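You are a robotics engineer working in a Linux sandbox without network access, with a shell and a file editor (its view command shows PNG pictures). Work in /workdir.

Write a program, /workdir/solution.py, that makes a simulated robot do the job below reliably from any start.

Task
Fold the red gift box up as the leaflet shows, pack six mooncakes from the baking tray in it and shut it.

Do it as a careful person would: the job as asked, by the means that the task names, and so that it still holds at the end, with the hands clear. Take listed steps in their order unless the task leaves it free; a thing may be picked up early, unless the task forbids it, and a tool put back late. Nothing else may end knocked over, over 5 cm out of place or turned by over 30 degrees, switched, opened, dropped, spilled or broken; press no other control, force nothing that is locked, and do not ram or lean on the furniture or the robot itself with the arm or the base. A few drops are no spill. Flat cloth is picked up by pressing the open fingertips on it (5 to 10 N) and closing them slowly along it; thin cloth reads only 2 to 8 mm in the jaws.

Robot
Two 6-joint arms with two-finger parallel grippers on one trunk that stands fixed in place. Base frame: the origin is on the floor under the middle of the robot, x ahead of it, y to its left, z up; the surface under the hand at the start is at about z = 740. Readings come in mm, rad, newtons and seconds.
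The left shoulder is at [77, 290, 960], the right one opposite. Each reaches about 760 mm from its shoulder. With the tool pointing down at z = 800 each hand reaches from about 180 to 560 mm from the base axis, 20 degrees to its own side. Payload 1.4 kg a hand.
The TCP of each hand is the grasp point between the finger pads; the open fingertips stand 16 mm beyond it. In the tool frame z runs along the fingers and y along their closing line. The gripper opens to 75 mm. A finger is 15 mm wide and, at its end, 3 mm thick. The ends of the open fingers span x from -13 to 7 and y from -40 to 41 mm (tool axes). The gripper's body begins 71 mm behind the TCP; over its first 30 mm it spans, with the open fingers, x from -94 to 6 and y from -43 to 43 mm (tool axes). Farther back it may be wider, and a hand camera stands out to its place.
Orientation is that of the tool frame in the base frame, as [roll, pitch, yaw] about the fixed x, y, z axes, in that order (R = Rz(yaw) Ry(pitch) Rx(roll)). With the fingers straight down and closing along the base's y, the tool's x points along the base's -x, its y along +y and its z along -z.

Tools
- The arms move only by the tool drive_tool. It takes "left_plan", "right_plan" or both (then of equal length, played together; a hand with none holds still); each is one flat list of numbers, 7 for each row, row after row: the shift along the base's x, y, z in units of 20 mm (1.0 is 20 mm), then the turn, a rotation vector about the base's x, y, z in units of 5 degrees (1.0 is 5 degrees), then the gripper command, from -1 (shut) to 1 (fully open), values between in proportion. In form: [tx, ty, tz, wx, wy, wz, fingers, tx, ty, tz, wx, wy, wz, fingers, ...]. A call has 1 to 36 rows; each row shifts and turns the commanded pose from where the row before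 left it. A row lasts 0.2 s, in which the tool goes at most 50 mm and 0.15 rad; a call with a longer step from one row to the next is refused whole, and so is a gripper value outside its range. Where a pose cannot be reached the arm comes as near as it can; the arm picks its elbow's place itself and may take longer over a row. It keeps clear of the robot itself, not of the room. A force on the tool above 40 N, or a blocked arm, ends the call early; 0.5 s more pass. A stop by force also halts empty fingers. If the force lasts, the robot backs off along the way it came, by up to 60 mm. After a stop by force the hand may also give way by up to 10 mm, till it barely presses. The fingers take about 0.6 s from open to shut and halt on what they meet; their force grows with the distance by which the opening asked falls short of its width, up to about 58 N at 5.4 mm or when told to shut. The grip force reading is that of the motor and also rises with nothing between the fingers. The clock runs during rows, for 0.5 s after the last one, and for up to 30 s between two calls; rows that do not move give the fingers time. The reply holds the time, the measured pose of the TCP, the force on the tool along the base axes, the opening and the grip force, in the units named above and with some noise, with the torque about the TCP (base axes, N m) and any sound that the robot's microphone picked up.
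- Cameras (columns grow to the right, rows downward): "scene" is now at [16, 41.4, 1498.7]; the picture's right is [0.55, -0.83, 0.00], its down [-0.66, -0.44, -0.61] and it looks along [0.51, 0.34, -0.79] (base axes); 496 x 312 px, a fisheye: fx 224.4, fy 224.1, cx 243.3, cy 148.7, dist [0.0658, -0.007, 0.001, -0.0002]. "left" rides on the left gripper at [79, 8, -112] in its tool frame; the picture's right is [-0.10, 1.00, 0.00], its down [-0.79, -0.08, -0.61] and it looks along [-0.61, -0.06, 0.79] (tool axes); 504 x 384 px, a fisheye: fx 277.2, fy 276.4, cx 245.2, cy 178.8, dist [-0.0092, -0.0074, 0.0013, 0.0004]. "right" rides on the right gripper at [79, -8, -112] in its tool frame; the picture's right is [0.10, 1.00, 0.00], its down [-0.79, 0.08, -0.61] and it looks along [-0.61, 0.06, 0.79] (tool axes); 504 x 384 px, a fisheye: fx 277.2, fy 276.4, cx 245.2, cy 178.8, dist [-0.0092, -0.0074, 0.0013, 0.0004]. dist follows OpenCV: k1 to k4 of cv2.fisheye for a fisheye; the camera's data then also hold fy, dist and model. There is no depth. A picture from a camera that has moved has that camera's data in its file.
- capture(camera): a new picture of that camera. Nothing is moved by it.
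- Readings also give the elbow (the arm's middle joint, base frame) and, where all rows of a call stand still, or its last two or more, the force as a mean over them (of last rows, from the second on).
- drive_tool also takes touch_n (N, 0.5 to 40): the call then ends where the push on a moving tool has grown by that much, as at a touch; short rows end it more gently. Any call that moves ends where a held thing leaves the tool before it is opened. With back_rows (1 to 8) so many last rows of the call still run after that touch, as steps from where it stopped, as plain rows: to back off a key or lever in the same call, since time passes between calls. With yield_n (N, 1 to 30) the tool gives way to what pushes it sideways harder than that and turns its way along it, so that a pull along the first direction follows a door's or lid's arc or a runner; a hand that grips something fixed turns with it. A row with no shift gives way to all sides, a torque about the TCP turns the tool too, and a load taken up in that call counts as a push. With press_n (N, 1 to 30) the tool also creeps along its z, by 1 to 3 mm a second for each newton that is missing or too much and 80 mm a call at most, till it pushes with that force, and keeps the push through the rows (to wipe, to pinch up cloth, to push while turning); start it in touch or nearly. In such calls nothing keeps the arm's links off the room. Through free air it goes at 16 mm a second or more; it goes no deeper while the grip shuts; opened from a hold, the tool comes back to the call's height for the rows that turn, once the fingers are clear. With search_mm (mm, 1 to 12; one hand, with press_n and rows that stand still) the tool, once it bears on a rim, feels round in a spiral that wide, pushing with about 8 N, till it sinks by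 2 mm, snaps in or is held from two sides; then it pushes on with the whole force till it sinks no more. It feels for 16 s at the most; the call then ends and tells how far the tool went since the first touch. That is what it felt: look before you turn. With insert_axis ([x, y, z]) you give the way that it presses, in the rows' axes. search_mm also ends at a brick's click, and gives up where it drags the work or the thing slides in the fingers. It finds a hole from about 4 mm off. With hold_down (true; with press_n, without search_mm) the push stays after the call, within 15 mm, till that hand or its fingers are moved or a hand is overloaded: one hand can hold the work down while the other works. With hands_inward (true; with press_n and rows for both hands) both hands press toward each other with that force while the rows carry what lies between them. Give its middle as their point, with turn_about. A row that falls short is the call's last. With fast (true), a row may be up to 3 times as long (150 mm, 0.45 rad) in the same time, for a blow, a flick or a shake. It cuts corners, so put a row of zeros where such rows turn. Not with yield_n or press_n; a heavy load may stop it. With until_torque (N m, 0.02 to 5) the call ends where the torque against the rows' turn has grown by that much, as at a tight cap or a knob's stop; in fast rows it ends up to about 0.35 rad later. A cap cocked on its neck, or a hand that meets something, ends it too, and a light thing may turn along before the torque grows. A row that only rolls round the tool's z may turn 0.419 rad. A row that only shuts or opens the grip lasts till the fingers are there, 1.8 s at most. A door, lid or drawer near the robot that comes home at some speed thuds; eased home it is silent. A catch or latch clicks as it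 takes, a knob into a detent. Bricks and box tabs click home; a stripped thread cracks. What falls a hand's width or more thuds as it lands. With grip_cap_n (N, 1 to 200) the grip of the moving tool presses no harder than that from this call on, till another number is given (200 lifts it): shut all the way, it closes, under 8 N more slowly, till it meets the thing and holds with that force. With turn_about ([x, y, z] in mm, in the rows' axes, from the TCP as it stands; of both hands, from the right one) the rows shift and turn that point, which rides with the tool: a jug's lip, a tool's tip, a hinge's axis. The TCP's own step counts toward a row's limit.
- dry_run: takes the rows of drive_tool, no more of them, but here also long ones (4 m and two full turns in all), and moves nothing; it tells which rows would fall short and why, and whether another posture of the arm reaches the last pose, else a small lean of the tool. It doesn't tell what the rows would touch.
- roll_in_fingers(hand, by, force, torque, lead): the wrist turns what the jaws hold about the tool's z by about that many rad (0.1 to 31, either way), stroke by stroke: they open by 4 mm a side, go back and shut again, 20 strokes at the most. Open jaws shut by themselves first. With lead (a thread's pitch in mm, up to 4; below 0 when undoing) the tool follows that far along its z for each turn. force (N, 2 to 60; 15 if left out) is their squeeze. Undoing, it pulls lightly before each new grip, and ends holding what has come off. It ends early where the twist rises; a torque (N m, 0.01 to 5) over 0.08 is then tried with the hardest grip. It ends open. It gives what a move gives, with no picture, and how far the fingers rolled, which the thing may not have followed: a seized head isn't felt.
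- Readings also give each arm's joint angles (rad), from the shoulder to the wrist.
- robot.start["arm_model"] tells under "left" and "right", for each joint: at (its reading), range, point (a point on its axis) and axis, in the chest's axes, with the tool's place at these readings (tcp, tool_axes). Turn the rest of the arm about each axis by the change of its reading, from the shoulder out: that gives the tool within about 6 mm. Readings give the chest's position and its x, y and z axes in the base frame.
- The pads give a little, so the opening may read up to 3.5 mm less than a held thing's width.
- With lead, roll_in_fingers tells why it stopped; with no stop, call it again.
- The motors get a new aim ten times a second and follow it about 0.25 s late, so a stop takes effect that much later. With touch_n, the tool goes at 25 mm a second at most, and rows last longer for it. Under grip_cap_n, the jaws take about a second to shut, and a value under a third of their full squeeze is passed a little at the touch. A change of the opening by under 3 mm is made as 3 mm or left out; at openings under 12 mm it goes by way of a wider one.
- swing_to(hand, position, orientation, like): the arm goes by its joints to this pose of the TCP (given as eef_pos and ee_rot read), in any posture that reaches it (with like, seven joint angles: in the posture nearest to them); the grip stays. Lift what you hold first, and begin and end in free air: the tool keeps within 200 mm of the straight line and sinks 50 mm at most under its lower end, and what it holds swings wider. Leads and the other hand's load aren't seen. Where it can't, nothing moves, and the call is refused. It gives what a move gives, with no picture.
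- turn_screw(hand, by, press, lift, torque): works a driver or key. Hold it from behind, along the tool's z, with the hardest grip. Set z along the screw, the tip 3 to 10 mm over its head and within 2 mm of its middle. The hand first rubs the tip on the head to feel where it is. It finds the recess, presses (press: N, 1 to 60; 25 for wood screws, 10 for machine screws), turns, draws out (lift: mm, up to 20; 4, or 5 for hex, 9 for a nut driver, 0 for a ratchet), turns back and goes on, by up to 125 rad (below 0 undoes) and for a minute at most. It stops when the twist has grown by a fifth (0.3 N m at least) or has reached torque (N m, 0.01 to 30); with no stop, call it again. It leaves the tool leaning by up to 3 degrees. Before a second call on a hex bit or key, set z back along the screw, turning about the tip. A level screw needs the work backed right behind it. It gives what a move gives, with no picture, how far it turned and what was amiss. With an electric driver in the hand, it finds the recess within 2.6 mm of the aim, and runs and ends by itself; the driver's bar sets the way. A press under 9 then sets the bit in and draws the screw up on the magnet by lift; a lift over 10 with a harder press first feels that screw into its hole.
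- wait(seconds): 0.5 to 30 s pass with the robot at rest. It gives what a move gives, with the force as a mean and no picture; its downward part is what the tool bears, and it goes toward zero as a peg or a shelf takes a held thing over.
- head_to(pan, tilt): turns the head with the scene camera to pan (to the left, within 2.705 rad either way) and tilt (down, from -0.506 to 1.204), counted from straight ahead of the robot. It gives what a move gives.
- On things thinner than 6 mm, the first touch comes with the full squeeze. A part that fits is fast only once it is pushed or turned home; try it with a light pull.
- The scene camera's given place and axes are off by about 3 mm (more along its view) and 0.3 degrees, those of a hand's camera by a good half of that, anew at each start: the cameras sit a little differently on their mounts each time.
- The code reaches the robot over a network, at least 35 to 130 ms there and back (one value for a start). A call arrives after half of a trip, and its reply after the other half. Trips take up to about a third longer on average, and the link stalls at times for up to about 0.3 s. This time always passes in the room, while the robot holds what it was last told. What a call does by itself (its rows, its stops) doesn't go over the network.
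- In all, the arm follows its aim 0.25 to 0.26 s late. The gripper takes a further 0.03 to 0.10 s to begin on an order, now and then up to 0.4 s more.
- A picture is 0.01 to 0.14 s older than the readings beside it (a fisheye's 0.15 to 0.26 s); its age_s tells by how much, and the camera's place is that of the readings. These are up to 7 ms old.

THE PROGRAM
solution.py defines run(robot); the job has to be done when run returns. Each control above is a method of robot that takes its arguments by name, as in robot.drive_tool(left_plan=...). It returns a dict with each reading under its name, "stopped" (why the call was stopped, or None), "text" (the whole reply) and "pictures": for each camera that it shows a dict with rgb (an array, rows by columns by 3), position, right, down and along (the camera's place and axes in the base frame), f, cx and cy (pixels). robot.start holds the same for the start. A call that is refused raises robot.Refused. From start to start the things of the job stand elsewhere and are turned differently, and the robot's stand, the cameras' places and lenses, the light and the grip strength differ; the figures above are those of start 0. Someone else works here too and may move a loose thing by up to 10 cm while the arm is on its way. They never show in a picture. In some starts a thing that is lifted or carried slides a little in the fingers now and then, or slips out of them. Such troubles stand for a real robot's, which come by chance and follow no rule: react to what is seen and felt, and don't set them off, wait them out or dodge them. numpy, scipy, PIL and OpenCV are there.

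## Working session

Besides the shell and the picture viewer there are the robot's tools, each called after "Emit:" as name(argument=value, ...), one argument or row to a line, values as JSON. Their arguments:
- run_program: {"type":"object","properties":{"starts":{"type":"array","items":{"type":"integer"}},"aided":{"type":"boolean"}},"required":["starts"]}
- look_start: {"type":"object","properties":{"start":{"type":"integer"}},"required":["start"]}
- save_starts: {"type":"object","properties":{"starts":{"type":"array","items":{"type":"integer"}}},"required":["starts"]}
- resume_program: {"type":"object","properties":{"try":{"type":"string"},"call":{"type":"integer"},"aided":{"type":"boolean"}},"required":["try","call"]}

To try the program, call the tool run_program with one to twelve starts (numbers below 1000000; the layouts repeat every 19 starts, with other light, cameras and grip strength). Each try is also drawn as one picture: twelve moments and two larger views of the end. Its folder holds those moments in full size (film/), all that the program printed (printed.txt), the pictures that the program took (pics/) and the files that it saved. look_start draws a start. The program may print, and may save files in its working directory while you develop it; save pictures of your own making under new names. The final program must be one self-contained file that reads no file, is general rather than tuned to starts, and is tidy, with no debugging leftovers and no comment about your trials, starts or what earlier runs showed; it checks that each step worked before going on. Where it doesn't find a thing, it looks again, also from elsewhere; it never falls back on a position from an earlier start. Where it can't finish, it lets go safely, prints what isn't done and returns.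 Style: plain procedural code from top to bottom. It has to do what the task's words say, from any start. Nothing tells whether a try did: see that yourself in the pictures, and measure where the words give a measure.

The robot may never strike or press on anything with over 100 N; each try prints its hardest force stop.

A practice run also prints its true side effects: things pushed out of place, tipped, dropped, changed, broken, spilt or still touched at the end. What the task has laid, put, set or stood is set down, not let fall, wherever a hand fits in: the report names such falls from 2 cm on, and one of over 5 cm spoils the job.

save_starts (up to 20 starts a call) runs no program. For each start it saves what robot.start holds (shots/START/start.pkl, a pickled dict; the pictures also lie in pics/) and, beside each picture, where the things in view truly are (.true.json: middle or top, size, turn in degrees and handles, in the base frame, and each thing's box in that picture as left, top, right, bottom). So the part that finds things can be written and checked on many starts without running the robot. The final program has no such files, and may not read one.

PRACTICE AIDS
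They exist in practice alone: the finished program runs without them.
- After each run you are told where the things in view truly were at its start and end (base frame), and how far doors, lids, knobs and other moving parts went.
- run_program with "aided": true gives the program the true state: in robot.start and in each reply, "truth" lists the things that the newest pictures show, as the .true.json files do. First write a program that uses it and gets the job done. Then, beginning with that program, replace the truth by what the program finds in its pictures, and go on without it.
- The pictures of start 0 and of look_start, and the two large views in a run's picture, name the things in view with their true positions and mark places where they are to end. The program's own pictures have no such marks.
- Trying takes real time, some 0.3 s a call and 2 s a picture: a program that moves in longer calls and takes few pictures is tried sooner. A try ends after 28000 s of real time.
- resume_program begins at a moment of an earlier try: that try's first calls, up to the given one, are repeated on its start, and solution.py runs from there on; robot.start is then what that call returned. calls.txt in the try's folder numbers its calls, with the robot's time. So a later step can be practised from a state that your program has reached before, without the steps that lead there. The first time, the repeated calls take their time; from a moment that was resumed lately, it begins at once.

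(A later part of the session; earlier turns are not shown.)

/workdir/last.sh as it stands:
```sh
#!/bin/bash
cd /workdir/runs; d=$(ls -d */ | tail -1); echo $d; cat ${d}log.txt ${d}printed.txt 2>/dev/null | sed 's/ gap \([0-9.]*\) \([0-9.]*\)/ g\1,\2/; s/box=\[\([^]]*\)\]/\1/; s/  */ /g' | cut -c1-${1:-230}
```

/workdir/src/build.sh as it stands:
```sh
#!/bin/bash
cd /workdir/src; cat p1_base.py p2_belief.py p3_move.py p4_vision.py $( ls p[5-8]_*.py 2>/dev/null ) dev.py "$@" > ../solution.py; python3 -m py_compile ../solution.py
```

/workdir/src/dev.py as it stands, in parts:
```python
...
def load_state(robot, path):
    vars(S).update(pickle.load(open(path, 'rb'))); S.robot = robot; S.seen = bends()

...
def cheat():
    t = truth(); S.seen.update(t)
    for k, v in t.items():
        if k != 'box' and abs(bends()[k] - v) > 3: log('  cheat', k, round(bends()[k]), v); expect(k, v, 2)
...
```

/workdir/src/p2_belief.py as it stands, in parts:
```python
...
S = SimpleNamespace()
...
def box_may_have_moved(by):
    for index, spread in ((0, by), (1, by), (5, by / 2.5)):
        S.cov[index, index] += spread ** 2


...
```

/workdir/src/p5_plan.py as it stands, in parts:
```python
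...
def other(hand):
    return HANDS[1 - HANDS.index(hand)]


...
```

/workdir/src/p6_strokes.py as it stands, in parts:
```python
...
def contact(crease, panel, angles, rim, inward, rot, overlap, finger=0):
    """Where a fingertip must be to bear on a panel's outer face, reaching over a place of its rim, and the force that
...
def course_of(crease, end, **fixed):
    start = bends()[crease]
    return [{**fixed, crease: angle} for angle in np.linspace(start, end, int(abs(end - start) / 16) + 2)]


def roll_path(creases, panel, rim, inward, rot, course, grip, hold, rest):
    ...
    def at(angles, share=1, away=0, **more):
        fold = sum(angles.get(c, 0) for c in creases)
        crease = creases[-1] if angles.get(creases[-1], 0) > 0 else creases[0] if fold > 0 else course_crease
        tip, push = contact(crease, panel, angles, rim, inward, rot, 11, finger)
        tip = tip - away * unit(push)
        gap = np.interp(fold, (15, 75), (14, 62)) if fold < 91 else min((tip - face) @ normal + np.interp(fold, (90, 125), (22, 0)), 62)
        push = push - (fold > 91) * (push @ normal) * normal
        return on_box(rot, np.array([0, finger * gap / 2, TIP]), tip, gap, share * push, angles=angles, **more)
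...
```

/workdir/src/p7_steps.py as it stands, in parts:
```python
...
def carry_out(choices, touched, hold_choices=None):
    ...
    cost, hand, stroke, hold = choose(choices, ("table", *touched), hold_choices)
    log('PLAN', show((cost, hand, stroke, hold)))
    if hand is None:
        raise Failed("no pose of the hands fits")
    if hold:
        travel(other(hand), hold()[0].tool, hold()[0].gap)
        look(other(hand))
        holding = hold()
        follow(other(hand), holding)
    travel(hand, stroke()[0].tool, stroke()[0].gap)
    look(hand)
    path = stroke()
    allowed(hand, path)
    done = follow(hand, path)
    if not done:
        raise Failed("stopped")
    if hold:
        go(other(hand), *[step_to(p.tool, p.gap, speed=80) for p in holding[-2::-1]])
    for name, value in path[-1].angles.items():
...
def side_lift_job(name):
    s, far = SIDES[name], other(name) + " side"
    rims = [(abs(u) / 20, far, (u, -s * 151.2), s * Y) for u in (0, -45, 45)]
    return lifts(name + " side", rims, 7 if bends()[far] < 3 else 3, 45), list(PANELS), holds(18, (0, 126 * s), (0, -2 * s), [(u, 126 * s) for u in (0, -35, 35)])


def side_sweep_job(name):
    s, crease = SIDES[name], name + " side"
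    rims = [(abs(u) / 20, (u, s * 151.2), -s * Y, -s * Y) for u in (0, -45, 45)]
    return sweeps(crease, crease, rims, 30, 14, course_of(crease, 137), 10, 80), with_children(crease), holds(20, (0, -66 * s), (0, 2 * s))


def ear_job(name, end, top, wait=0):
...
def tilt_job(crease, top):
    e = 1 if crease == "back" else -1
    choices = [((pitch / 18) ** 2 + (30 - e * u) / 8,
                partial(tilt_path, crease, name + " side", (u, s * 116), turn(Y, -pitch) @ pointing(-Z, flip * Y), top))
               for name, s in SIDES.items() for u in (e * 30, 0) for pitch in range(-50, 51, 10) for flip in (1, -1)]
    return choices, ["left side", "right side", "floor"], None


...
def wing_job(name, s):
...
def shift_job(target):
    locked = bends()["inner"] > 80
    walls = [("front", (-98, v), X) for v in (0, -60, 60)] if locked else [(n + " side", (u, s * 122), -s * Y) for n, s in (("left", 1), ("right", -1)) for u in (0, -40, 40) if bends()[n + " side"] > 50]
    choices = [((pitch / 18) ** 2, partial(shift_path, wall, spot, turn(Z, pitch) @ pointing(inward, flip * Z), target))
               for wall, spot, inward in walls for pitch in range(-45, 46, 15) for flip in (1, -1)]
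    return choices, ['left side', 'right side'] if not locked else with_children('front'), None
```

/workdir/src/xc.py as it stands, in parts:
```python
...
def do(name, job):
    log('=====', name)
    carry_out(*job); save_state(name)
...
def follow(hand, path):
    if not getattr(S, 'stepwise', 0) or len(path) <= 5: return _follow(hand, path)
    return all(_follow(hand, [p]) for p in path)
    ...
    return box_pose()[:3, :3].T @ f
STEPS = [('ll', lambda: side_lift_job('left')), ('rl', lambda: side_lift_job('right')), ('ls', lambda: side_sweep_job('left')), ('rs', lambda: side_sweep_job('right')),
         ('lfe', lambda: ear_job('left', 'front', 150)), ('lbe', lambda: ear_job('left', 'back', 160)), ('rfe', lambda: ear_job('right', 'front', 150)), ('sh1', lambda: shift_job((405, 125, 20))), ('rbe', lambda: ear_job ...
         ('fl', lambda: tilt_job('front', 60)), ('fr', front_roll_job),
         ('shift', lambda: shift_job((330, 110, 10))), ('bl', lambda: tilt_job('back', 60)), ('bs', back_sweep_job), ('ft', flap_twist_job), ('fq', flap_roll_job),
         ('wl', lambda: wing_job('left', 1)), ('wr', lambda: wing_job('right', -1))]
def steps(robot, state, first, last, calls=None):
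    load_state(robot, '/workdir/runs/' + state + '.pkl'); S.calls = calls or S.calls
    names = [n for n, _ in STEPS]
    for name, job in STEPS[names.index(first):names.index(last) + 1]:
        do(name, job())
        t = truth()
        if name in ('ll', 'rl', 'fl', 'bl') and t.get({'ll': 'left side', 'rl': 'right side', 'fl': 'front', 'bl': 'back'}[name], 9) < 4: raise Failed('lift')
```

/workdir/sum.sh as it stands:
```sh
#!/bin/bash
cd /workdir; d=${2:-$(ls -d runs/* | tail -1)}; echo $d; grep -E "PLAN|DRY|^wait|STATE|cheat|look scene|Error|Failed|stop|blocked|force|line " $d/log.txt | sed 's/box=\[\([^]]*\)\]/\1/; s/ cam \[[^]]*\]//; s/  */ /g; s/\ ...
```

```bash
cd /workdir; ./last.sh 200 | grep -v look
```

```text
049_start2/
===== fr
PLAN 15 roll r (-179, -28) z[-0.1 0.6 -0.8]x[-0.1 -0.8 -0.6] hold ('left side', (-15, 118)) z[ 0. 0. -1.]x[-1. 0. 0.]
#146 t=394 l tip [-14.4 101.6 101. ] e [ 0.6 0.1 -2. ] [] F [0.8 0.1 1.2] g43.7,0.0 | 414 126 742 18 0 lbe=98 front=19 rfe=76 
#148 t=396 l tip [-15.1 100.4 15.9] e [-0.1 -1.1 -2.1] [] F [0. 0.4 1. ] g43.7,0.1 | 414 126 742 18 0 lbe=98 front=19 rfe=76 
#149 t=399 l tip [-15.7 99.5 16. ] e [-0.7 -2. -2. ] [] F [-0.3 1.6 2.9] g2.1,60.5 | 414 121 742 18 0 ls=89 lbe=98 front=12 rfe=76 
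#150 t=400 l tip [-14.7 99.8 15.5] e [ 0.3 -1.7 -2.5] [] F [ 1.9 -0.3 11.4] g2.1,59.5 | 414 121 741 18 0 ls=89 lbe=98 front=12 rfe=76 
#151 t=406 r tip [-199.7 -56.4 75.8] e [-0.3 -1.1 1. ] [] F [0.1 0.5 0.8] g14.1,0.0 | 414 121 741 18 0 ls=89 lbe=98 rfe=76 front=12 
#154 t=407 r tip [-202.1 -55.9 74.7] e [-2.7 -0.6 -0.2] [21] F [-2.8 -1.7 0.6] g14.1,0.1 | 414 121 741 18 0 ls=89 lbe=98 rfe=76 front=12 
#155 t=409 r tip [-208.9 -21.6 24.7] e [-2.7 -1.6 -2.1] [21] F [ 1.6 0.8 -1.4] g14.1,0.0 | 414 121 741 18 0 ls=89 lbe=98 front=12 rfe=76 
#156 t=410 r tip [-150. -8. 46.4] e [42.4 12. 17.3] [21] F [-3.2 -1. 1.2] g14.1,0.1 | 414 121 741 18 0 ls=89 front=12 lbe=98 rfe=76 
#157 t=411 r tip [-137.8 -13.8 60.3] e [35.6 6.2 10.5] [35] F [-2.4 -0. 1. ] g14.1,0.0 | 414 121 741 18 0 ls=89 front=12 lbe=98 rfe=76 
#158 t=413 r tip [-127.9 -16.3 75.9] e [29.1 3.7 7.7] [49] F [-3.3 -1.5 -0.9] g14.1,0.0 | 414 121 741 18 0 ls=89 lbe=98 front=12 rfe=76 
#159 t=414 r tip [-111.3 -17.3 89.6] e [25.6 2.7 7.2] [63] F [-3.1 -1.2 0.5] g14.1,0.0 | 414 121 741 18 0 ls=90 lfe=76 lbe=98 rfe=76 front=12 
#160 t=415 r tip [-91.4 -19. 96.5] e [22.9 1. 5.2] [76] F [-3.9 -0.6 0.3] g14.1,0.0 | 414 121 741 18 0 ls=90 lfe=76 lbe=98 rfe=76 front=12 rs=82 
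#161 t=416 r tip [-68.8 -20. 99.3] e [21.6 -0. 4.7] [90] F [-5.3 -1.7 -0.5] g14.1,0.2 | 414 121 741 18 0 ls=90 lfe=76 lbe=98 rfe=76 front=12 rs=82 
#162 t=417 r tip [-30.3 -29.9 102.2] e [46.6 -1.9 8.5] [90, 15, 0] F [1.5 0.3 0.2] g14.1,0.1 | 414 121 741 18 0 ls=90 lfe=77 lbe=98 rfe=76 rs=82 front=12 top=1 
#163 t=419 r tip [-32. -31.5 91. ] e [39.8 -3.5 -0.2] [90, 30, 0] F [-3.2 -1.7 -0.4] g26.0,0.1 | 414 121 741 18 0 ls=90 lfe=77 lbe=98 rfe=76 rs=82 front=12 top=1 
#164 t=420 r tip [-39. -34.6 76.6] e [29.5 -6.6 -9.8] [90, 45, 0] F [-2.2 -0.6 -0.1] g38.0,0.0 | 414 121 741 18 0 ls=90 lfe=77 rfe=76 lbe=98 rs=82 front=12 top=1 
#165 t=421 r tip [-44.6 -36.6 70.6] e [22.2 -8.6 -8.8] [90, 60, 0] F [ 0. -0.2 0.7] g50.0,0.0 | 414 121 741 18 0 ls=90 lfe=77 rfe=76 lbe=98 rs=82 front=13 top=1 inner=1 
#166 t=422 r tip [-65.2 -42.7 49.8] e [ 2.2 -14.7 -20.7] [90, 75, 0] F [ 0.1 -0.3 0.7] g61.9,0.1 | 414 121 741 18 0 ls=90 rfe=76 lfe=77 front=13 lbe=98 top=1 rs=82 inner=1 
#167 t=423 r tip [-76.3 -42.3 34.6] e [-11.6 -14.3 -24.9] [90, 90, 0] F [-6. -2.2 0.8] g61.9,0.1 | 414 121 741 18 0 ls=90 rfe=76 front=13 lfe=77 top=1 lbe=98 inner=1 rs=82 
#168 t=425 r tip [-70.4 -40.2 33.3] e [ -8.4 -12.2 -16.2] [90, 90, 15] F [-2.7 -0.7 1.1] g56.9,0.1 | 414 121 741 18 0 ls=90 rfe=76 front=13 lfe=77 top=1 lbe=98 rs=82 inner=1 
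#169 t=426 r tip [-72.3 -42.1 12.6] e [-13.6 -14.1 -26.7] [90, 90, 30] F [-3.4 -1.1 1. ] g44.7,0.0 | 414 121 741 18 0 ls=90 rfe=76 front=13 lfe=77 top=1 lbe=98 rs=82 inner=1 
#170 t=427 r tip [-65.8 -37.4 12.9] e [ -6. -9.4 -17.4] [90, 90, 45] F [ 1.3 1.3 -0.4] g35.7,0.0 | 414 121 741 18 0 ls=90 rfe=84 front=13 lfe=78 top=1 lbe=98 rs=82 inner=1 
#171 t=428 r tip [-70.2 -36.8 8. ] e [ -6.7 -8.8 -15.2] [90, 90, 60] F [3.2 0.4 0.3] g28.8,0.2 | 414 121 741 18 0 ls=90 rfe=85 front=13 lfe=78 top=1 lbe=98 rs=82 inner=1 
#172 t=430 r tip [-72.3 -29.5 11.7] e [-4.4 -1.5 -6.4] [90, 90, 75] F [ 2.4 0.9 -1.1] g19.7,0.2 | 414 121 741 18 0 ls=90 rfe=86 front=13 top=1 lfe=78 lbe=98 inner=1 rs=82 
#173 t=432 r tip [-72.8 -29. 14. ] e [-4.9 -1. -4.1] [90, 90, 75] F [ 1. -0. 0.3] g0.4,59.8 | 416 122 742 19 0 ls=90 rfe=91 front=14 top=1 lfe=78 inner=1 lbe=98 rs=82 
#174 t=434 r tip [-56.1 -25. 19.3] e [-2. 3. 3.2] [90, 90, 90] F [-4.5 -0.1 1.1] g64.0,0.0 | 416 122 741 19 0 ls=90 rfe=76 front=14 lfe=78 top=1 lbe=98 rs=82 inner=1 
#175 t=435 r tip [-48.3 -73.3 72. ] e [-2.7 -1.2 -4.2] [90, 90, 90] F [ 0.1 0.7 -2.1] g64.0,0.0 | 416 122 741 19 0 ls=90 rfe=76 lfe=78 rs=73 lbe=98 front=14 top=1 
#176 t=438 l tip [-14.2 99.8 99.7] e [ 0.8 -1.7 -3.3] [] F [ 0.1 0.3 -1.7] g44.1,0.1 | 416 121 742 19 0 rfe=76 rs=73 ls=82 front=19 lbe=98 top=1 
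 cheat right side 85 73.3
 cheat left side 79 81.9
 cheat front 90 18.9
 cheat top 90 1.2
#178 t=444 r tip [-252.9 -384.5 243.7] e [-1.6 0. -0.3] [] F [3. 0. 0.7] g75.0,0.0 | 416 121 742 19 0 
#179 t=447 l tip [-28.7 310.8 243.4] e [ 1.2 -0.6 -0.6] [] F [-0.2 -0.6 -1.7] g74.5,0.0 | 416 121 742 19 0 
STATE fr after call 180
```

```bash
cd /workdir/src; python3 - <<'E'
s=open('p6_strokes.py').read()
s=s.replace('''        tip, push = contact(crease, panel, angles, rim, inward, rot, 11, finger)
''','''        overlap = np.interp(angles[course_crease], (25, 70), (26, 12))
        tip, push = contact(crease, panel, angles, rim, inward, rot, overlap, finger)
''')
open('p6_strokes.py','w').write(s)
s=open('p7_steps.py').read()
s=s.replace("course_of(crease, 137), 10, 80)","course_of(crease, 146), 10, 85)")
s=s.replace('''        follow(other(hand), holding)
''','''        follow(other(hand), holding)
        box_may_have_moved(3); cheat()
''')
open('p7_steps.py','w').write(s)
s=open('xc.py').read()
a=s.index('STEPS = ['); b=s.index('def steps(')
s=s[:a]+'''STEPS = [('ll', lambda: side_lift_job('left')), ('rl', lambda: side_lift_job('right')), ('ls', lambda: side_sweep_job('left')), ('rs', lambda: side_sweep_job('right')),
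         ('lfe', lambda: ear_job('left', 'front', 158, 3)), ('sh1', lambda: shift_job((408, 140, 20))), ('lbe', lambda: ear_job('left', 'back', 158, 2)), ('rfe', lambda: ear_job('right', 'front', 158, 3)), ('rbe', lambda: ear_job('right', 'back', 158, 2)),
         ('fl', lambda: tilt_job('front', 68)), ('fr', front_roll_job),
         ('shift', lambda: shift_job((330, 130, 10))), ('bl', lambda: tilt_job('back', 42)), ('bs', back_sweep_job), ('ft', flap_twist_job), ('fq', flap_roll_job),
         ('wl', lambda: wing_job('left', 1)), ('wr', lambda: wing_job('right', -1))]
'''+s[b:]
s=s.replace("        do(name, job())\n","        S.stepwise = name in getattr(S, 'watch', ())\n        do(name, job())\n").replace("def steps(robot, state, first, last, calls=None):\n    load_state(robot, '/workdir/runs/' + state + '.pkl'); S.calls = calls or S.calls","def steps(robot, state, first, last, watch=()):\n    load_state(robot, '/workdir/runs/' + state + '.pkl'); S.watch = watch")
open('xc.py','w').write(s)
E
cat > x9.py <<'E'
@guarded
def run(robot):
    steps(robot, '035_start2/state_cal', 'll', 'fr', ['fr'])
E
./build.sh xc.py x9.py
```

```text
(no output)
```

Emit:
resume_program(
  try="035_start2",
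  call=18,
  aided=true,
)

```text
start 2: the program ran to its end; ended at 70 s after 16 calls; force stops 0; side effects: none; picture: runs/050_start2/film.png
truly, at the start (base frame, mm): red gift box middle [438.0, 181.0, 741.0], turned -72.0 degrees; mooncake middle [402.0, -154.0, 756.0], turned 135.0 degrees; red gift box inside top [439.0, 182.0, 743.0], turned -72.0 degrees; mooncake middle [322.0, -145.0, 756.0], turned 101.0 degrees; mooncake middle [410.0, -74.0, 756.0], turned 118.0 degrees; mooncake middle [330.0, -66.0, 756.0], turned 84.0 degrees; mooncake middle [489.0, -82.0, 756.0], turned 152.0 degrees; mooncake middle [481.0, -162.0, 756.0], turned 169.0 degrees; baking tray middle [406.0, -114.0, 746.0], turned -96.0 degrees; red gift box inner wall middle [289.0, 133.0, 741.0], turned to -0.0 degrees (shut 90.0, open 0.0); red gift box wall top middle [315.0, 142.0, 741.0], turned to -0.0 degrees (shut 90.0, open 0.0); red gift box front wall middle [341.0, 150.0, 741.0], turned to -0.0 degrees (shut 90.0, open 0.0); red gift box right front ear middle [379.0, 30.0, 741.0], turned to -0.0 degrees (shut 90.0, open 0.0); red gift box left front ear middle [302.0, 270.0, 741.0], turned to -0.0 degrees (shut 90.0, open 0.0); red gift box right side middle [476.0, 61.0, 741.0], turned to 0.0 degrees (shut 90.0, open 0.0); yellow t-shirt middle [616.0, -312.0, 752.0], its own corners (two of the hem, then the upper outer ends) [[491.0, -241.0, 742.0], [504.0, -238.0, 752.0], [592.0, -322.0, 756.0], [597.0, -338.0, 745.0]], the middle of its top edge [518.0, -383.0, 749.0], 25% lying open
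truly, at the end (base frame, mm): red gift box middle [438.0, 181.0, 742.0], turned -72.0 degrees; mooncake middle [402.0, -154.0, 756.0], turned 135.0 degrees; red gift box inside top [439.0, 181.0, 743.0], turned -72.0 degrees; mooncake middle [322.0, -145.0, 756.0], turned 101.0 degrees; mooncake middle [410.0, -74.0, 756.0], turned 118.0 degrees; mooncake middle [330.0, -66.0, 756.0], turned 84.0 degrees; mooncake middle [489.0, -82.0, 756.0], turned 152.0 degrees; mooncake middle [481.0, -162.0, 756.0], turned 169.0 degrees; red gift box left front ear middle [302.0, 270.0, 742.0], turned to 0.1 degrees (shut 90.0, open 0.0); red gift box left side middle [399.0, 301.0, 741.0], turned to -0.0 degrees (shut 90.0, open 0.0); red gift box left back ear middle [495.0, 331.0, 742.0], turned to 0.1 degrees (shut 90.0, open 0.0); baking tray middle [406.0, -114.0, 746.0], turned -96.0 degrees; red gift box front wall middle [341.0, 150.0, 742.0], turned to 0.3 degrees (shut 90.0, open 0.0); red gift box wall top middle [315.0, 142.0, 742.0], turned to -0.0 degrees (shut 90.0, open 0.0); red gift box inner wall middle [288.0, 133.0, 742.0], turned to -0.0 degrees (shut 90.0, open 0.0); yellow t-shirt middle [616.0, -312.0, 752.0], its own corners (two of the hem, then the upper outer ends) [[491.0, -241.0, 742.0], [504.0, -238.0, 752.0], [592.0, -322.0, 756.0], [597.0, -338.0, 745.0]], the middle of its top edge [518.0, -383.0, 749.0], 25% lying open
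truly, parts that move: red gift box inner wall turns from 90 (shut) to 0 (open) degrees: -0 at the start, -0 to -0 on the way, -0 at the end; red gift box wall top turns from 90 (shut) to 0 (open) degrees: -0 at the start, -0 to -0 on the way, -0 at the end; red gift box front wall turns from 90 (shut) to 0 (open) degrees: -0 at the start, -0 to 0.3 on the way, 0.3 at the end; red gift box right front ear turns from 90 (shut) to 0 (open) degrees: -0 at the start, -0 to 0.1 on the way, 0.1 at the end; red gift box left front ear turns from 90 (shut) to 0 (open) degrees: -0 at the start, -0 to 0.1 on the way, 0.1 at the end; red gift box right side turns from 90 (shut) to 0 (open) degrees: 0 at the start, 0 to 0.8 on the way, 0.8 at the end; red gift box left side turns from 90 (shut) to 0 (open) degrees: 0 at the start, 0 to 0 on the way, -0 at the end; red gift box left back ear turns from 90 (shut) to 0 (open) degrees: 0 at the start, 0 to 0.1 on the way, 0.1 at the end
```

```bash
cd /workdir; ./sum.sh | grep -v "look"
```

```text
runs/050_start2
PLAN 7 lift r (-45, -151.2) z[0.5 0.1 -0.9]x[-0.9 0.1 -0.5] hold ((0, 126),) z[0 0 -1.]x[-1 0 0.]
wait 438 181 741 18 0 ls=0
 cheat left side 12 -0.0
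STATE ll after call 33
 File "solution.py", line 1400, in run
 File "solution.py", line 1430, in run
 File "solution.py", line 1427, in steps
 if name in ('ll', 'rl', 'fl', 'bl') and t.get({'ll': 'left side', 'rl': 'right side', 'fl': 'front', 'bl': 'back'}[name], 9) < 4: raise Failed('lift')
<run_path>.Failed: lift
```

```bash
cd /workdir; ls; wc -l src/*.py; cat last.sh sum.sh; cat src/build.sh; ./last.sh 200 | tail -40
```

```text
__pycache__
last.sh
pics
runs
shots
solution.py
src
start0
sum.sh
tmp
   62 src/dev.py
  232 src/p1_base.py
  106 src/p2_belief.py
  134 src/p3_move.py
  271 src/p4_vision.py
  190 src/p5_plan.py
  266 src/p6_strokes.py
  114 src/p7_steps.py
   29 src/x1.py
   20 src/x10.py
   14 src/x2.py
   23 src/x3.py
   11 src/x4.py
   27 src/x5.py
   14 src/x6.py
   23 src/x7.py
   16 src/x8.py
    3 src/x9.py
   52 src/xc.py
 1607 total
#!/bin/bash
cd /workdir/runs; d=$(ls -d */ | tail -1); echo $d; cat ${d}log.txt ${d}printed.txt 2>/dev/null | sed 's/ gap \([0-9.]*\) \([0-9.]*\)/ g\1,\2/; s/box=\[\([^]]*\)\]/\1/; s/  */ /g' | cut -c1-${1:-230}
#!/bin/bash
cd /workdir; d=${2:-$(ls -d runs/* | tail -1)}; echo $d; grep -E "PLAN|DRY|^wait|STATE|cheat|look scene|Error|Failed|stop|blocked|force|line " $d/log.txt | sed 's/box=\[\([^]]*\)\]/\1/; s/ cam \[[^]]*\]//; s/  */ /g; s/\[ /[/g; s/\. / /g' | cut -c1-230 | tail -${1:-70}
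#!/bin/bash
cd /workdir/src; cat p1_base.py p2_belief.py p3_move.py p4_vision.py $( ls p[5-8]_*.py 2>/dev/null ) dev.py "$@" > ../solution.py; python3 -m py_compile ../solution.py
050_start2/
===== ll
PLAN 7 lift r (-45, -151.2) z[ 0.5 0.1 -0.9]x[-0.9 0.1 -0.5] hold ((0, 126),) z[ 0. 0. -1.]x[-1. 0. 0.]
#19 t=39 l tip [ 0.2 126.5 101.4] e [0.2 0.5 1.4] [] F [-1.4 0.8 0.4] g0.0,45.9 | 438 181 741 18 0 
#20 look left n=103 ok=1.00 chi=2 box [434.1 187. 18. ] | 438 181 741 18 0
#21 t=43 l tip [ -0.2 125.8 2.9] e [-0.2 -0.2 -0.1] [] F [ 0.8 2.2 20.5] g0.0,46.2 | 438 181 741 18 0 
#22 t=46 r tip [ -39.1 -140.5 79.3] e [0.7 0.4 3.6] [] F [-2.4 -1.9 1.3] g34.4,0.0 | 438 181 741 18 0 
#23 look right n=156 ok=1.00 chi=1 box [435.8 187.4 18. ] | 438 181 741 18 0
#25 t=49 r tip [ -41.5 -140.6 5.8] e [-1.7 0.3 0.2] [] F [3. 1.7 7.5] g34.2,0.2 | 438 181 741 18 0 
#26 t=55 r tip [-41.1 -41.6 192.4] e [-1.4 20.3 7.7] [45] F [-6.8 -4.7 -2.1] g34.4,0.1 | 438 181 741 18 0 ls=0 
wait 438 181 741 18 0 ls=0
#28 t=62 r tip [ -42.7 -139.1 116.9] e [-2.9 4.1 -3.4] [12] F [-0.5 0.7 -2.8] g34.4,0.0 | 438 181 741 18 0 ls=0 
#29 t=64 l tip [ -2. 126.5 97.4] e [-0.3 0.4 -2.6] [] F [ 0.4 -0.9 -3. ] g0.0,45.8 | 438 181 742 18 0 ls=0 
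 cheat left side 12 -0.0
#30 look right n=165 ok=1.00 chi=0 box [436.3 186. 17.8] | 438 181 742 18 0 ls=0
#31 t=68 r tip [-287.4 -438.1 243.4] e [-2.8 1.9 -0.6] [] F [ 0.9 -0.3 0.1] g75.0,0.1 | 438 181 742 18 0 
#32 t=70 l tip [-79.4 261.7 244.2] e [0.8 0.6 0.2] [] F [-0.9 -0.2 -0.4] g74.8,0.1 | 438 181 742 18 0 
#33 look scene n=277 ok=1.00 chi=2 box [434.1 186. 17.9] | 438 181 742 18 0
STATE ll after call 33
Traceback (most recent call last):
 File "solution.py", line 1400, in run
 try: f(robot)
 ~^^^^^^^
 File "solution.py", line 1430, in run
 steps(robot, '035_start2/state_cal', 'll', 'fr', ['fr'])
 ~~~~~^^^^^^^^^^^^^^^^^^^^^^^^^^^^^^^^^^^^^^^^^^^^^^^^^^^
 File "solution.py", line 1427, in steps
 if name in ('ll', 'rl', 'fl', 'bl') and t.get({'ll': 'left side', 'rl': 'right side', 'fl': 'front', 'bl': 'back'}[name], 9) < 4: raise Failed('lift')
 ^^^^^^^^^^^^^^^^^^^^
<run_path>.Failed: lift

peek 438 181 742 18 0
```

```bash
cd /workdir/src; cat p1_base.py p2_belief.py
```

```text
"""Fold the red gift box, pack six mooncakes from the tray in it and shut it.

Lengths are in mm.  The box frame has its origin on the table under the middle of the box's
floor, u (x) toward the lid, v (y) to the left and z up.  Poses are 4 x 4 matrices.
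"""
from functools import partial
from types import SimpleNamespace

import cv2
import numpy as np
from scipy.ndimage import gaussian_filter, map_coordinates
from scipy.spatial.transform import Rotation

HANDS = ("left", "right")
TABLE = 740.0
X, Y, Z = np.eye(3)


class Failed(Exception):
    """A step did not work out and cannot be repaired."""


# ---------------------------------------------------------------- geometry

def unit(v):
    v = np.asarray(v, float)
    return v / (np.linalg.norm(v, axis=-1, keepdims=True) + 1e-12)


def turn(axis, degrees):
    """Rotation matrix about a unit axis."""
    x, y, z = axis
    k = np.array([[0, -z, y], [z, 0, -x], [-y, x, 0]])
    a = np.radians(degrees)
    return np.eye(3) + np.sin(a) * k + (1 - np.cos(a)) * k @ k


def from_rotvec(w):
    """Rotation matrix of a rotation vector given in degrees."""
    return turn(unit(w), np.linalg.norm(w))


def to_rotvec(rot):
    """Rotation vector of a matrix, in degrees."""
    s = np.array([rot[2, 1] - rot[1, 2], rot[0, 2] - rot[2, 0], rot[1, 0] - rot[0, 1]]) / 2
    c = (np.trace(rot) - 1) / 2
    if c < -0.9:
        return Rotation.from_matrix(rot).as_rotvec(degrees=True)
    return unit(s) * np.degrees(np.arctan2(np.linalg.norm(s), c))


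def pose(rot=np.eye(3), place=(0, 0, 0)):
    t = np.eye(4)
    t[:3, :3], t[:3, 3] = rot, place
    return t


def inverse(t):
    return pose(t[:3, :3].T, -t[:3, :3].T @ t[:3, 3])


def carry(t, points):
    return np.asarray(points, float) @ t[:3, :3].T + t[:3, 3]


def about(point, axis, degrees):
    """The motion that turns about the line through a point."""
    rot = turn(axis, degrees)
    return pose(rot, point - rot @ point)


def shifted(t, by):
    return pose(t[:3, :3], t[:3, 3] + by)


def nudged(t, step):
    """Shift a pose by step[:3] and turn it about its own origin by step[3:]."""
    return pose(from_rotvec(step[3:]) @ t[:3, :3], t[:3, 3] + step[:3])


def difference(a, b):
    """The step that nudges pose b into pose a."""
    return np.r_[a[:3, 3] - b[:3, 3], to_rotvec(a[:3, :3] @ b[:3, :3].T)]


# ---------------------------------------------------------------- the arms

JOINTS = [0, 1, 3, 4, 5, 6]
TIP = 16.0
DOWN = np.diag([-1.0, 1.0, -1.0])
SHOULDER, UPPER_ARM, FOREARM, CRANK, WRIST, HAND, HAND_SIDE = 20.0, 264.0, 245.0, 60.0, 74.0, 166.3, 44.0


def arm_from(hand, model, chest):
    """An arm with all its joints at zero: a point and the axis of each joint, and the tool's pose."""
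    s = 1 if hand == "left" else -1
    base = np.array([*model["point"][0][:2], model["point"][1][2]]) + chest
    links = [0 * X, SHOULDER * X, UPPER_ARM * Z, FOREARM * Z - CRANK * X, WRIST * Z, 0 * X]
    points = base + np.cumsum(links, 0)
    return SimpleNamespace(side=s, base=base, range=np.degrees(model["range"])[JOINTS], points=points,
                           axes=np.array([-s * Z, Y, Y, Y, -s * X, Y]),
                           tool=pose(turn(X, 90 * s), points[5] + (HAND_SIDE, -s * HAND, 0)))


def chain(arm, q):
    """Tool pose, and a point and the axis of each joint, at joint angles q (degrees)."""
    rot, shift = np.eye(3), np.zeros(3)
    points, axes = np.empty((6, 3)), np.empty((6, 3))
    for i in range(6):
        points[i], axes[i] = rot @ arm.points[i] + shift, rot @ arm.axes[i]
        rot = rot @ turn(arm.axes[i], q[i])
        shift = points[i] - rot @ arm.points[i]
    return pose(rot, shift) @ arm.tool, points, axes


def joints_for(arm, tool):
    """Joint angles for a tool pose or an array of them.  They may lie outside the joints' ranges."""
    x, z = tool[..., :3, 0], tool[..., :3, 2]
    wrist = tool[..., :3, 3] - HAND * z - HAND_SIDE * x - arm.base
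    out = unit(wrist * (1, 1, 0))
    pitch = np.arctan2((z * out).sum(-1), z[..., 2]) % (2 * np.pi)
    swing = np.arccos(np.clip(-arm.side * (z * np.cross(Z, out)).sum(-1), -1, 1))
    up = np.cos(pitch)[..., None] * out - np.sin(pitch)[..., None] * Z
    roll = np.arctan2(-arm.side * (np.cross(up, x) * z).sum(-1), (up * x).sum(-1))
    ahead, high = (wrist * out).sum(-1) - SHOULDER - WRIST * np.sin(pitch), wrist[..., 2] - WRIST * np.cos(pitch)
    fore = np.hypot(FOREARM, CRANK)
    c = (ahead ** 2 + high ** 2 - UPPER_ARM ** 2 - fore ** 2) / (2 * UPPER_ARM * fore)
    bend = np.arccos(np.clip(c, -1, 1)) - np.maximum(c - 1, 0)
    shoulder = np.arctan2(ahead, high) - np.arctan2(fore * np.sin(bend), UPPER_ARM + fore * np.cos(bend))
    elbow = bend + np.arctan2(CRANK, FOREARM)
    pan = -arm.side * np.arctan2(out[..., 1], out[..., 0])
    return np.degrees(np.stack([pan, shoulder, elbow, pitch - shoulder - elbow, swing, roll], -1))


def slack(arm, q):
    """By how many degrees the joints stay off their stops, and the elbow off a stretched arm."""
    low = np.maximum(arm.range[:, 0], (-180, -180, 25, -180, 10, -180))
    high = np.minimum(arm.range[:, 1], (180, 180, 180, 180, 170, 180))
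    return np.minimum(q - low, high - q).min(-1)


def weight_on_joints(tool, points, axes):
    """Rough torque of the arm's own weight about each joint, N m."""
    centres = [(points[1] + points[2]) / 2, (points[2] + points[3]) / 2, points[4], (points[5] + tool[:3, 3]) / 2]
    torque = np.zeros(6)
    for centre, mass, last in zip(centres, (1.4, 1.0, 0.8, 0.8), (2, 3, 4, 6)):
        arm = centre - points[:last]
        torque[:last] -= 9.81e-3 * mass * (axes[:last, 0] * arm[:, 1] - axes[:last, 1] * arm[:, 0])
    return torque


# What an arm's readings hide: joint offsets, sag, play, an offset of the tool, an offset of the
# whole arm, the seat of the camera, and a remainder that changes from pose to pose.
OFFSET, SAG, PLAY, TOOL, STAND, SEAT, REST = (slice(6 * i, 6 * i + 6) for i in range(7))
ARM_SPREAD = np.r_[1.2, 1, 1.5, 2, 1.2, 2,  0, 0.06, 0.12, 0.5, 0.5, 0.5,  [0.08] * 6,  3, 3, 4, 0.3, 0.3, 0.8,
                   3, 3, 3, 0.3, 0.5, 0.3,  1.5, 1.5, 1.5, 0.2, 0.2, 0.2,  0.7, 0.7, 0.5, 0.12, 0.12, 0.12]
ARM_USUAL = np.zeros(42)
ARM_USUAL[SAG] = 0, 0.06, 0.05, 0.5, 0.6, 0.6


def true_tool(arm, q, read, sense, hidden):
    """Where the tool really is when it reads so, its joints having last turned in this sense."""
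    tool, points, axes = chain(arm, q)
    bent = chain(arm, q + hidden[OFFSET] + hidden[SAG] * weight_on_joints(tool, points, axes) + hidden[PLAY] * sense)[0]
    real = nudged(read, difference(bent, tool)) @ nudged(np.eye(4), hidden[TOOL])
    middle = np.array([350, 130, TABLE])
    real = shifted(nudged(np.eye(4), hidden[STAND]) @ shifted(real, -middle), middle)
    return nudged(real, hidden[REST])


def gripper_parts(gap):
    """Convex pieces of the gripper in the tool frame: two fingers in two pieces each, body, wrist, camera."""
    def slab(x0, x1, y0, y1, z):
        return [(x, y, z) for x in (x0, x1) for y in (y0, y1)]
    parts = []
    for s in (1, -1):
        y = s * gap / 2
        knuckle = slab(-28, 6, y, y + s * 7, -13)
        parts.append(slab(-6, 6, y, y + s * 2, TIP) + knuckle)
        parts.append(knuckle + slab(-62, 6, y, y + s * 22, -50) + slab(-94, 6, y, y + s * 23, -70))
    parts.append(slab(-94, 6, -43, 43, -62) + slab(-94, 6, -43, 43, -95))
    parts.append(slab(-78, -10, -34, 34, -95) + slab(-78, -10, -34, 34, -200))
    parts.append(slab(64, 98, -22, 22, -100) + slab(64, 98, -22, 22, -135) + slab(-15, -10, -6, 6, -130))
    return [np.array(p, float) for p in parts]


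# ---------------------------------------------------------------- the box

CARD = 3.0


def both_ways(half):
    return half + [(u, -v) for u, v in half[::-1]]


def blank_panels():
    """Each panel of the flat blank: its parent, a point and the axis of its crease, its outline."""
    panels = {
        "floor": (None, (0, 0), Y, both_ways([(-76.5, 101.5), (76.5, 101.5)])),
        "front": ("floor", (-76.5, 0), Y, both_ways([(-125.5, 103), (-76.5, 103)])),
        "top": ("front", (-125.5, 0), Y, both_ways([(-132.4, 99), (-125.5, 99)])),
        "inner": ("top", (-132.4, 0), Y, both_ways([(-179, 38.5), (-182, 39.5), (-182, 71), (-179, 73), (-179, 96.3), (-132.4, 99)])),
        "back": ("floor", (76.5, 0), -Y, both_ways([(76.5, 102), (125.7, 102)])),
        "lid": ("back", (125.7, 0), -Y, both_ways([(125.7, 97), (270, 97)])),
        "flap": ("lid", (270, 0), -Y, both_ways([(270, 91.8), (311, 81)])),
    }
    for name, s in (("left", 1), ("right", -1)):
        sided = {
            "side": ("floor", (0, 101.5), s * X, [(-73.3, 101.5), (-73.3, 151.2), (73.3, 151.2), (73.3, 101.5)]),
            "front ear": (name + " side", (-73.3, 127), Y, [(-73.3, 105), (-132.3, 105), (-132.3, 139.5), (-110, 149.2), (-73.3, 149.2)]),
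            "back ear": (name + " side", (73.3, 127), -Y, [(73.3, 105), (73.3, 149.2), (108, 149.2), (130.4, 139.5), (130.4, 105)]),
            "wing": ("lid", (198, 97), s * X, [(132.5, 97), (133.5, 102), (139.4, 110.7), (147.5, 120.2), (162, 130.4),
                                               (178.7, 138.6), (247.4, 138.6), (263.5, 97)]),
        }
        for part, (parent, (u, v), axis, outline) in sided.items():
            panels[f"{name} {part}"] = (parent, (u, s * v), axis, [(a, s * b) for a, b in outline][::s])
    return {name: SimpleNamespace(parent=parent, pivot=np.array([*pivot, CARD / 2]), axis=axis, outline=np.array(outline, float))
            for name, (parent, pivot, axis, outline) in panels.items()}


PANELS = blank_panels()
CREASES = list(PANELS)[1:]


def panel_poses(angles):
    """For each panel, the motion from the flat blank to its place, with creases bent by these angles."""
    poses = {"floor": np.eye(4)}
    for name in CREASES:
        p = PANELS[name]
        poses[name] = poses[p.parent] @ about(p.pivot, p.axis, angles.get(name, 0.0))
    return poses


# ---------------------------------------------------------------- what the program knows

# One Gaussian belief holds the box's pose, its creases, the seat of the head's camera and what
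# each arm's readings hide.  Every picture refines it.
BOX, BENDS, HEAD = slice(0, 6), slice(6, 20), slice(20, 26)
ARMS = {"left": slice(26, 68), "right": slice(68, 110)}
SHAPE = ["x", "y", "z", "roll", "pitch", "yaw", *CREASES]
S = SimpleNamespace()
FLEX = 0.09


def begin(robot):
    S.robot, S.now = robot, robot.start
    S.arm = {h: arm_from(h, robot.start["arm_model"][h], np.array(robot.start["chest position"])) for h in HANDS}
    S.aim = {h: read_pose(h) for h in HANDS}
    S.gap = {h: S.now[h + "_finger_gap"] for h in HANDS}
    S.sense = {h: np.zeros(6) for h in HANDS}
    S.goal = {h: None for h in HANDS}
    S.blocks, S.things = {}, {}
    S.mean = np.r_[350, 150, TABLE, np.zeros(23), ARM_USUAL, ARM_USUAL]
    S.cov = np.diag(np.r_[100, 100, 0.05, 0.01, 0.01, 45, [0.3] * 14, 2.5, 2.5, 4, 0.3, 0.3, 0.3, ARM_SPREAD, ARM_SPREAD] ** 2)


def read_pose(hand):
    return pose(Rotation.from_euler("xyz", S.now[hand + "_ee_rot"]).as_matrix(), S.now[hand + "_eef_pos"])


def read_joints(hand):
    return joints_for(S.arm[hand], read_pose(hand))


def tool_pose(hand):
    """The true pose of the tool.  Under load the links flex by a share of what the joints give."""
    arm, q = S.arm[hand], read_joints(hand)
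    strain = joints_for(arm, S.aim[hand]) - q
    strain -= np.clip(strain, -1, 1)
    flexed = nudged(read_pose(hand), difference(chain(arm, q - FLEX * strain)[0], chain(arm, q)[0]))
    return true_tool(arm, q, flexed, S.sense[hand], S.mean[ARMS[hand]])


def box_pose(values=None):
    x, y, z, roll, pitch, yaw = S.mean[BOX] if values is None else values
    return pose(turn(Z, yaw) @ from_rotvec([roll, pitch, 0]), (x, y, z))


def bends():
    return dict(zip(CREASES, S.mean[BENDS]))


def forget(index, value, spread):
    """Replace one entry of the belief by a fresh guess."""
    S.cov[index, :] = S.cov[:, index] = 0
    S.mean[index], S.cov[index, index] = value, spread ** 2


def expect(name, value, spread):
    forget(SHAPE.index(name), value, spread)


def shape_with(changes):
    """The box's pose and creases as believed, but for these changes."""
    return np.array([changes.get(name, value) for name, value in zip(SHAPE, S.mean)])


def box_may_have_moved(by):
    for index, spread in ((0, by), (1, by), (5, by / 2.5)):
        S.cov[index, index] += spread ** 2


def take_reply(reply):
    """Note new readings.  The pose-dependent remainder of an arm's error fades as the arm moves."""
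    before = {h: read_joints(h) for h in HANDS}
    S.now = reply
    for h in HANDS:
        moved = read_joints(h) - before[h]
        S.sense[h] = np.clip(S.sense[h] + moved / 0.3, -1, 1)
        keep = np.exp(-np.linalg.norm(moved) / 40)
        rest = np.arange(110)[ARMS[h]][REST]
        S.mean[rest] *= keep
        S.cov[rest, :] *= keep
        S.cov[:, rest] *= keep
        S.cov[rest, rest] += (1 - keep ** 2) * ARM_SPREAD[REST] ** 2



def learn(error, spread):
    """Update the belief by one measurement: error() tells how far the belief is off it."""
    mean, now = S.mean, error()
    slope = np.zeros(len(mean))
    for i, step in enumerate(0.05 * np.eye(len(mean))):
        S.mean = mean + step
        slope[i] = (error() - now) / 0.05
    gain = S.cov @ slope / (slope @ S.cov @ slope + spread ** 2)
    S.mean, S.cov = mean - gain * now, S.cov - np.outer(gain, slope @ S.cov)


def fingertips(hand):
    """The true corners of both fingers' ends."""
    half = S.now[hand + "_finger_gap"] / 2
    return carry(tool_pose(hand), [(x, s * y, TIP) for x in (-6, 6) for s in (1, -1) for y in (half, half + 2)])


def rests_on(hand, level):
    """Learn from a hand whose lowest fingertip bears on something this high above the table."""
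    learn(lambda: fingertips(hand)[:, 2].min() - TABLE - level, 0.8)
```

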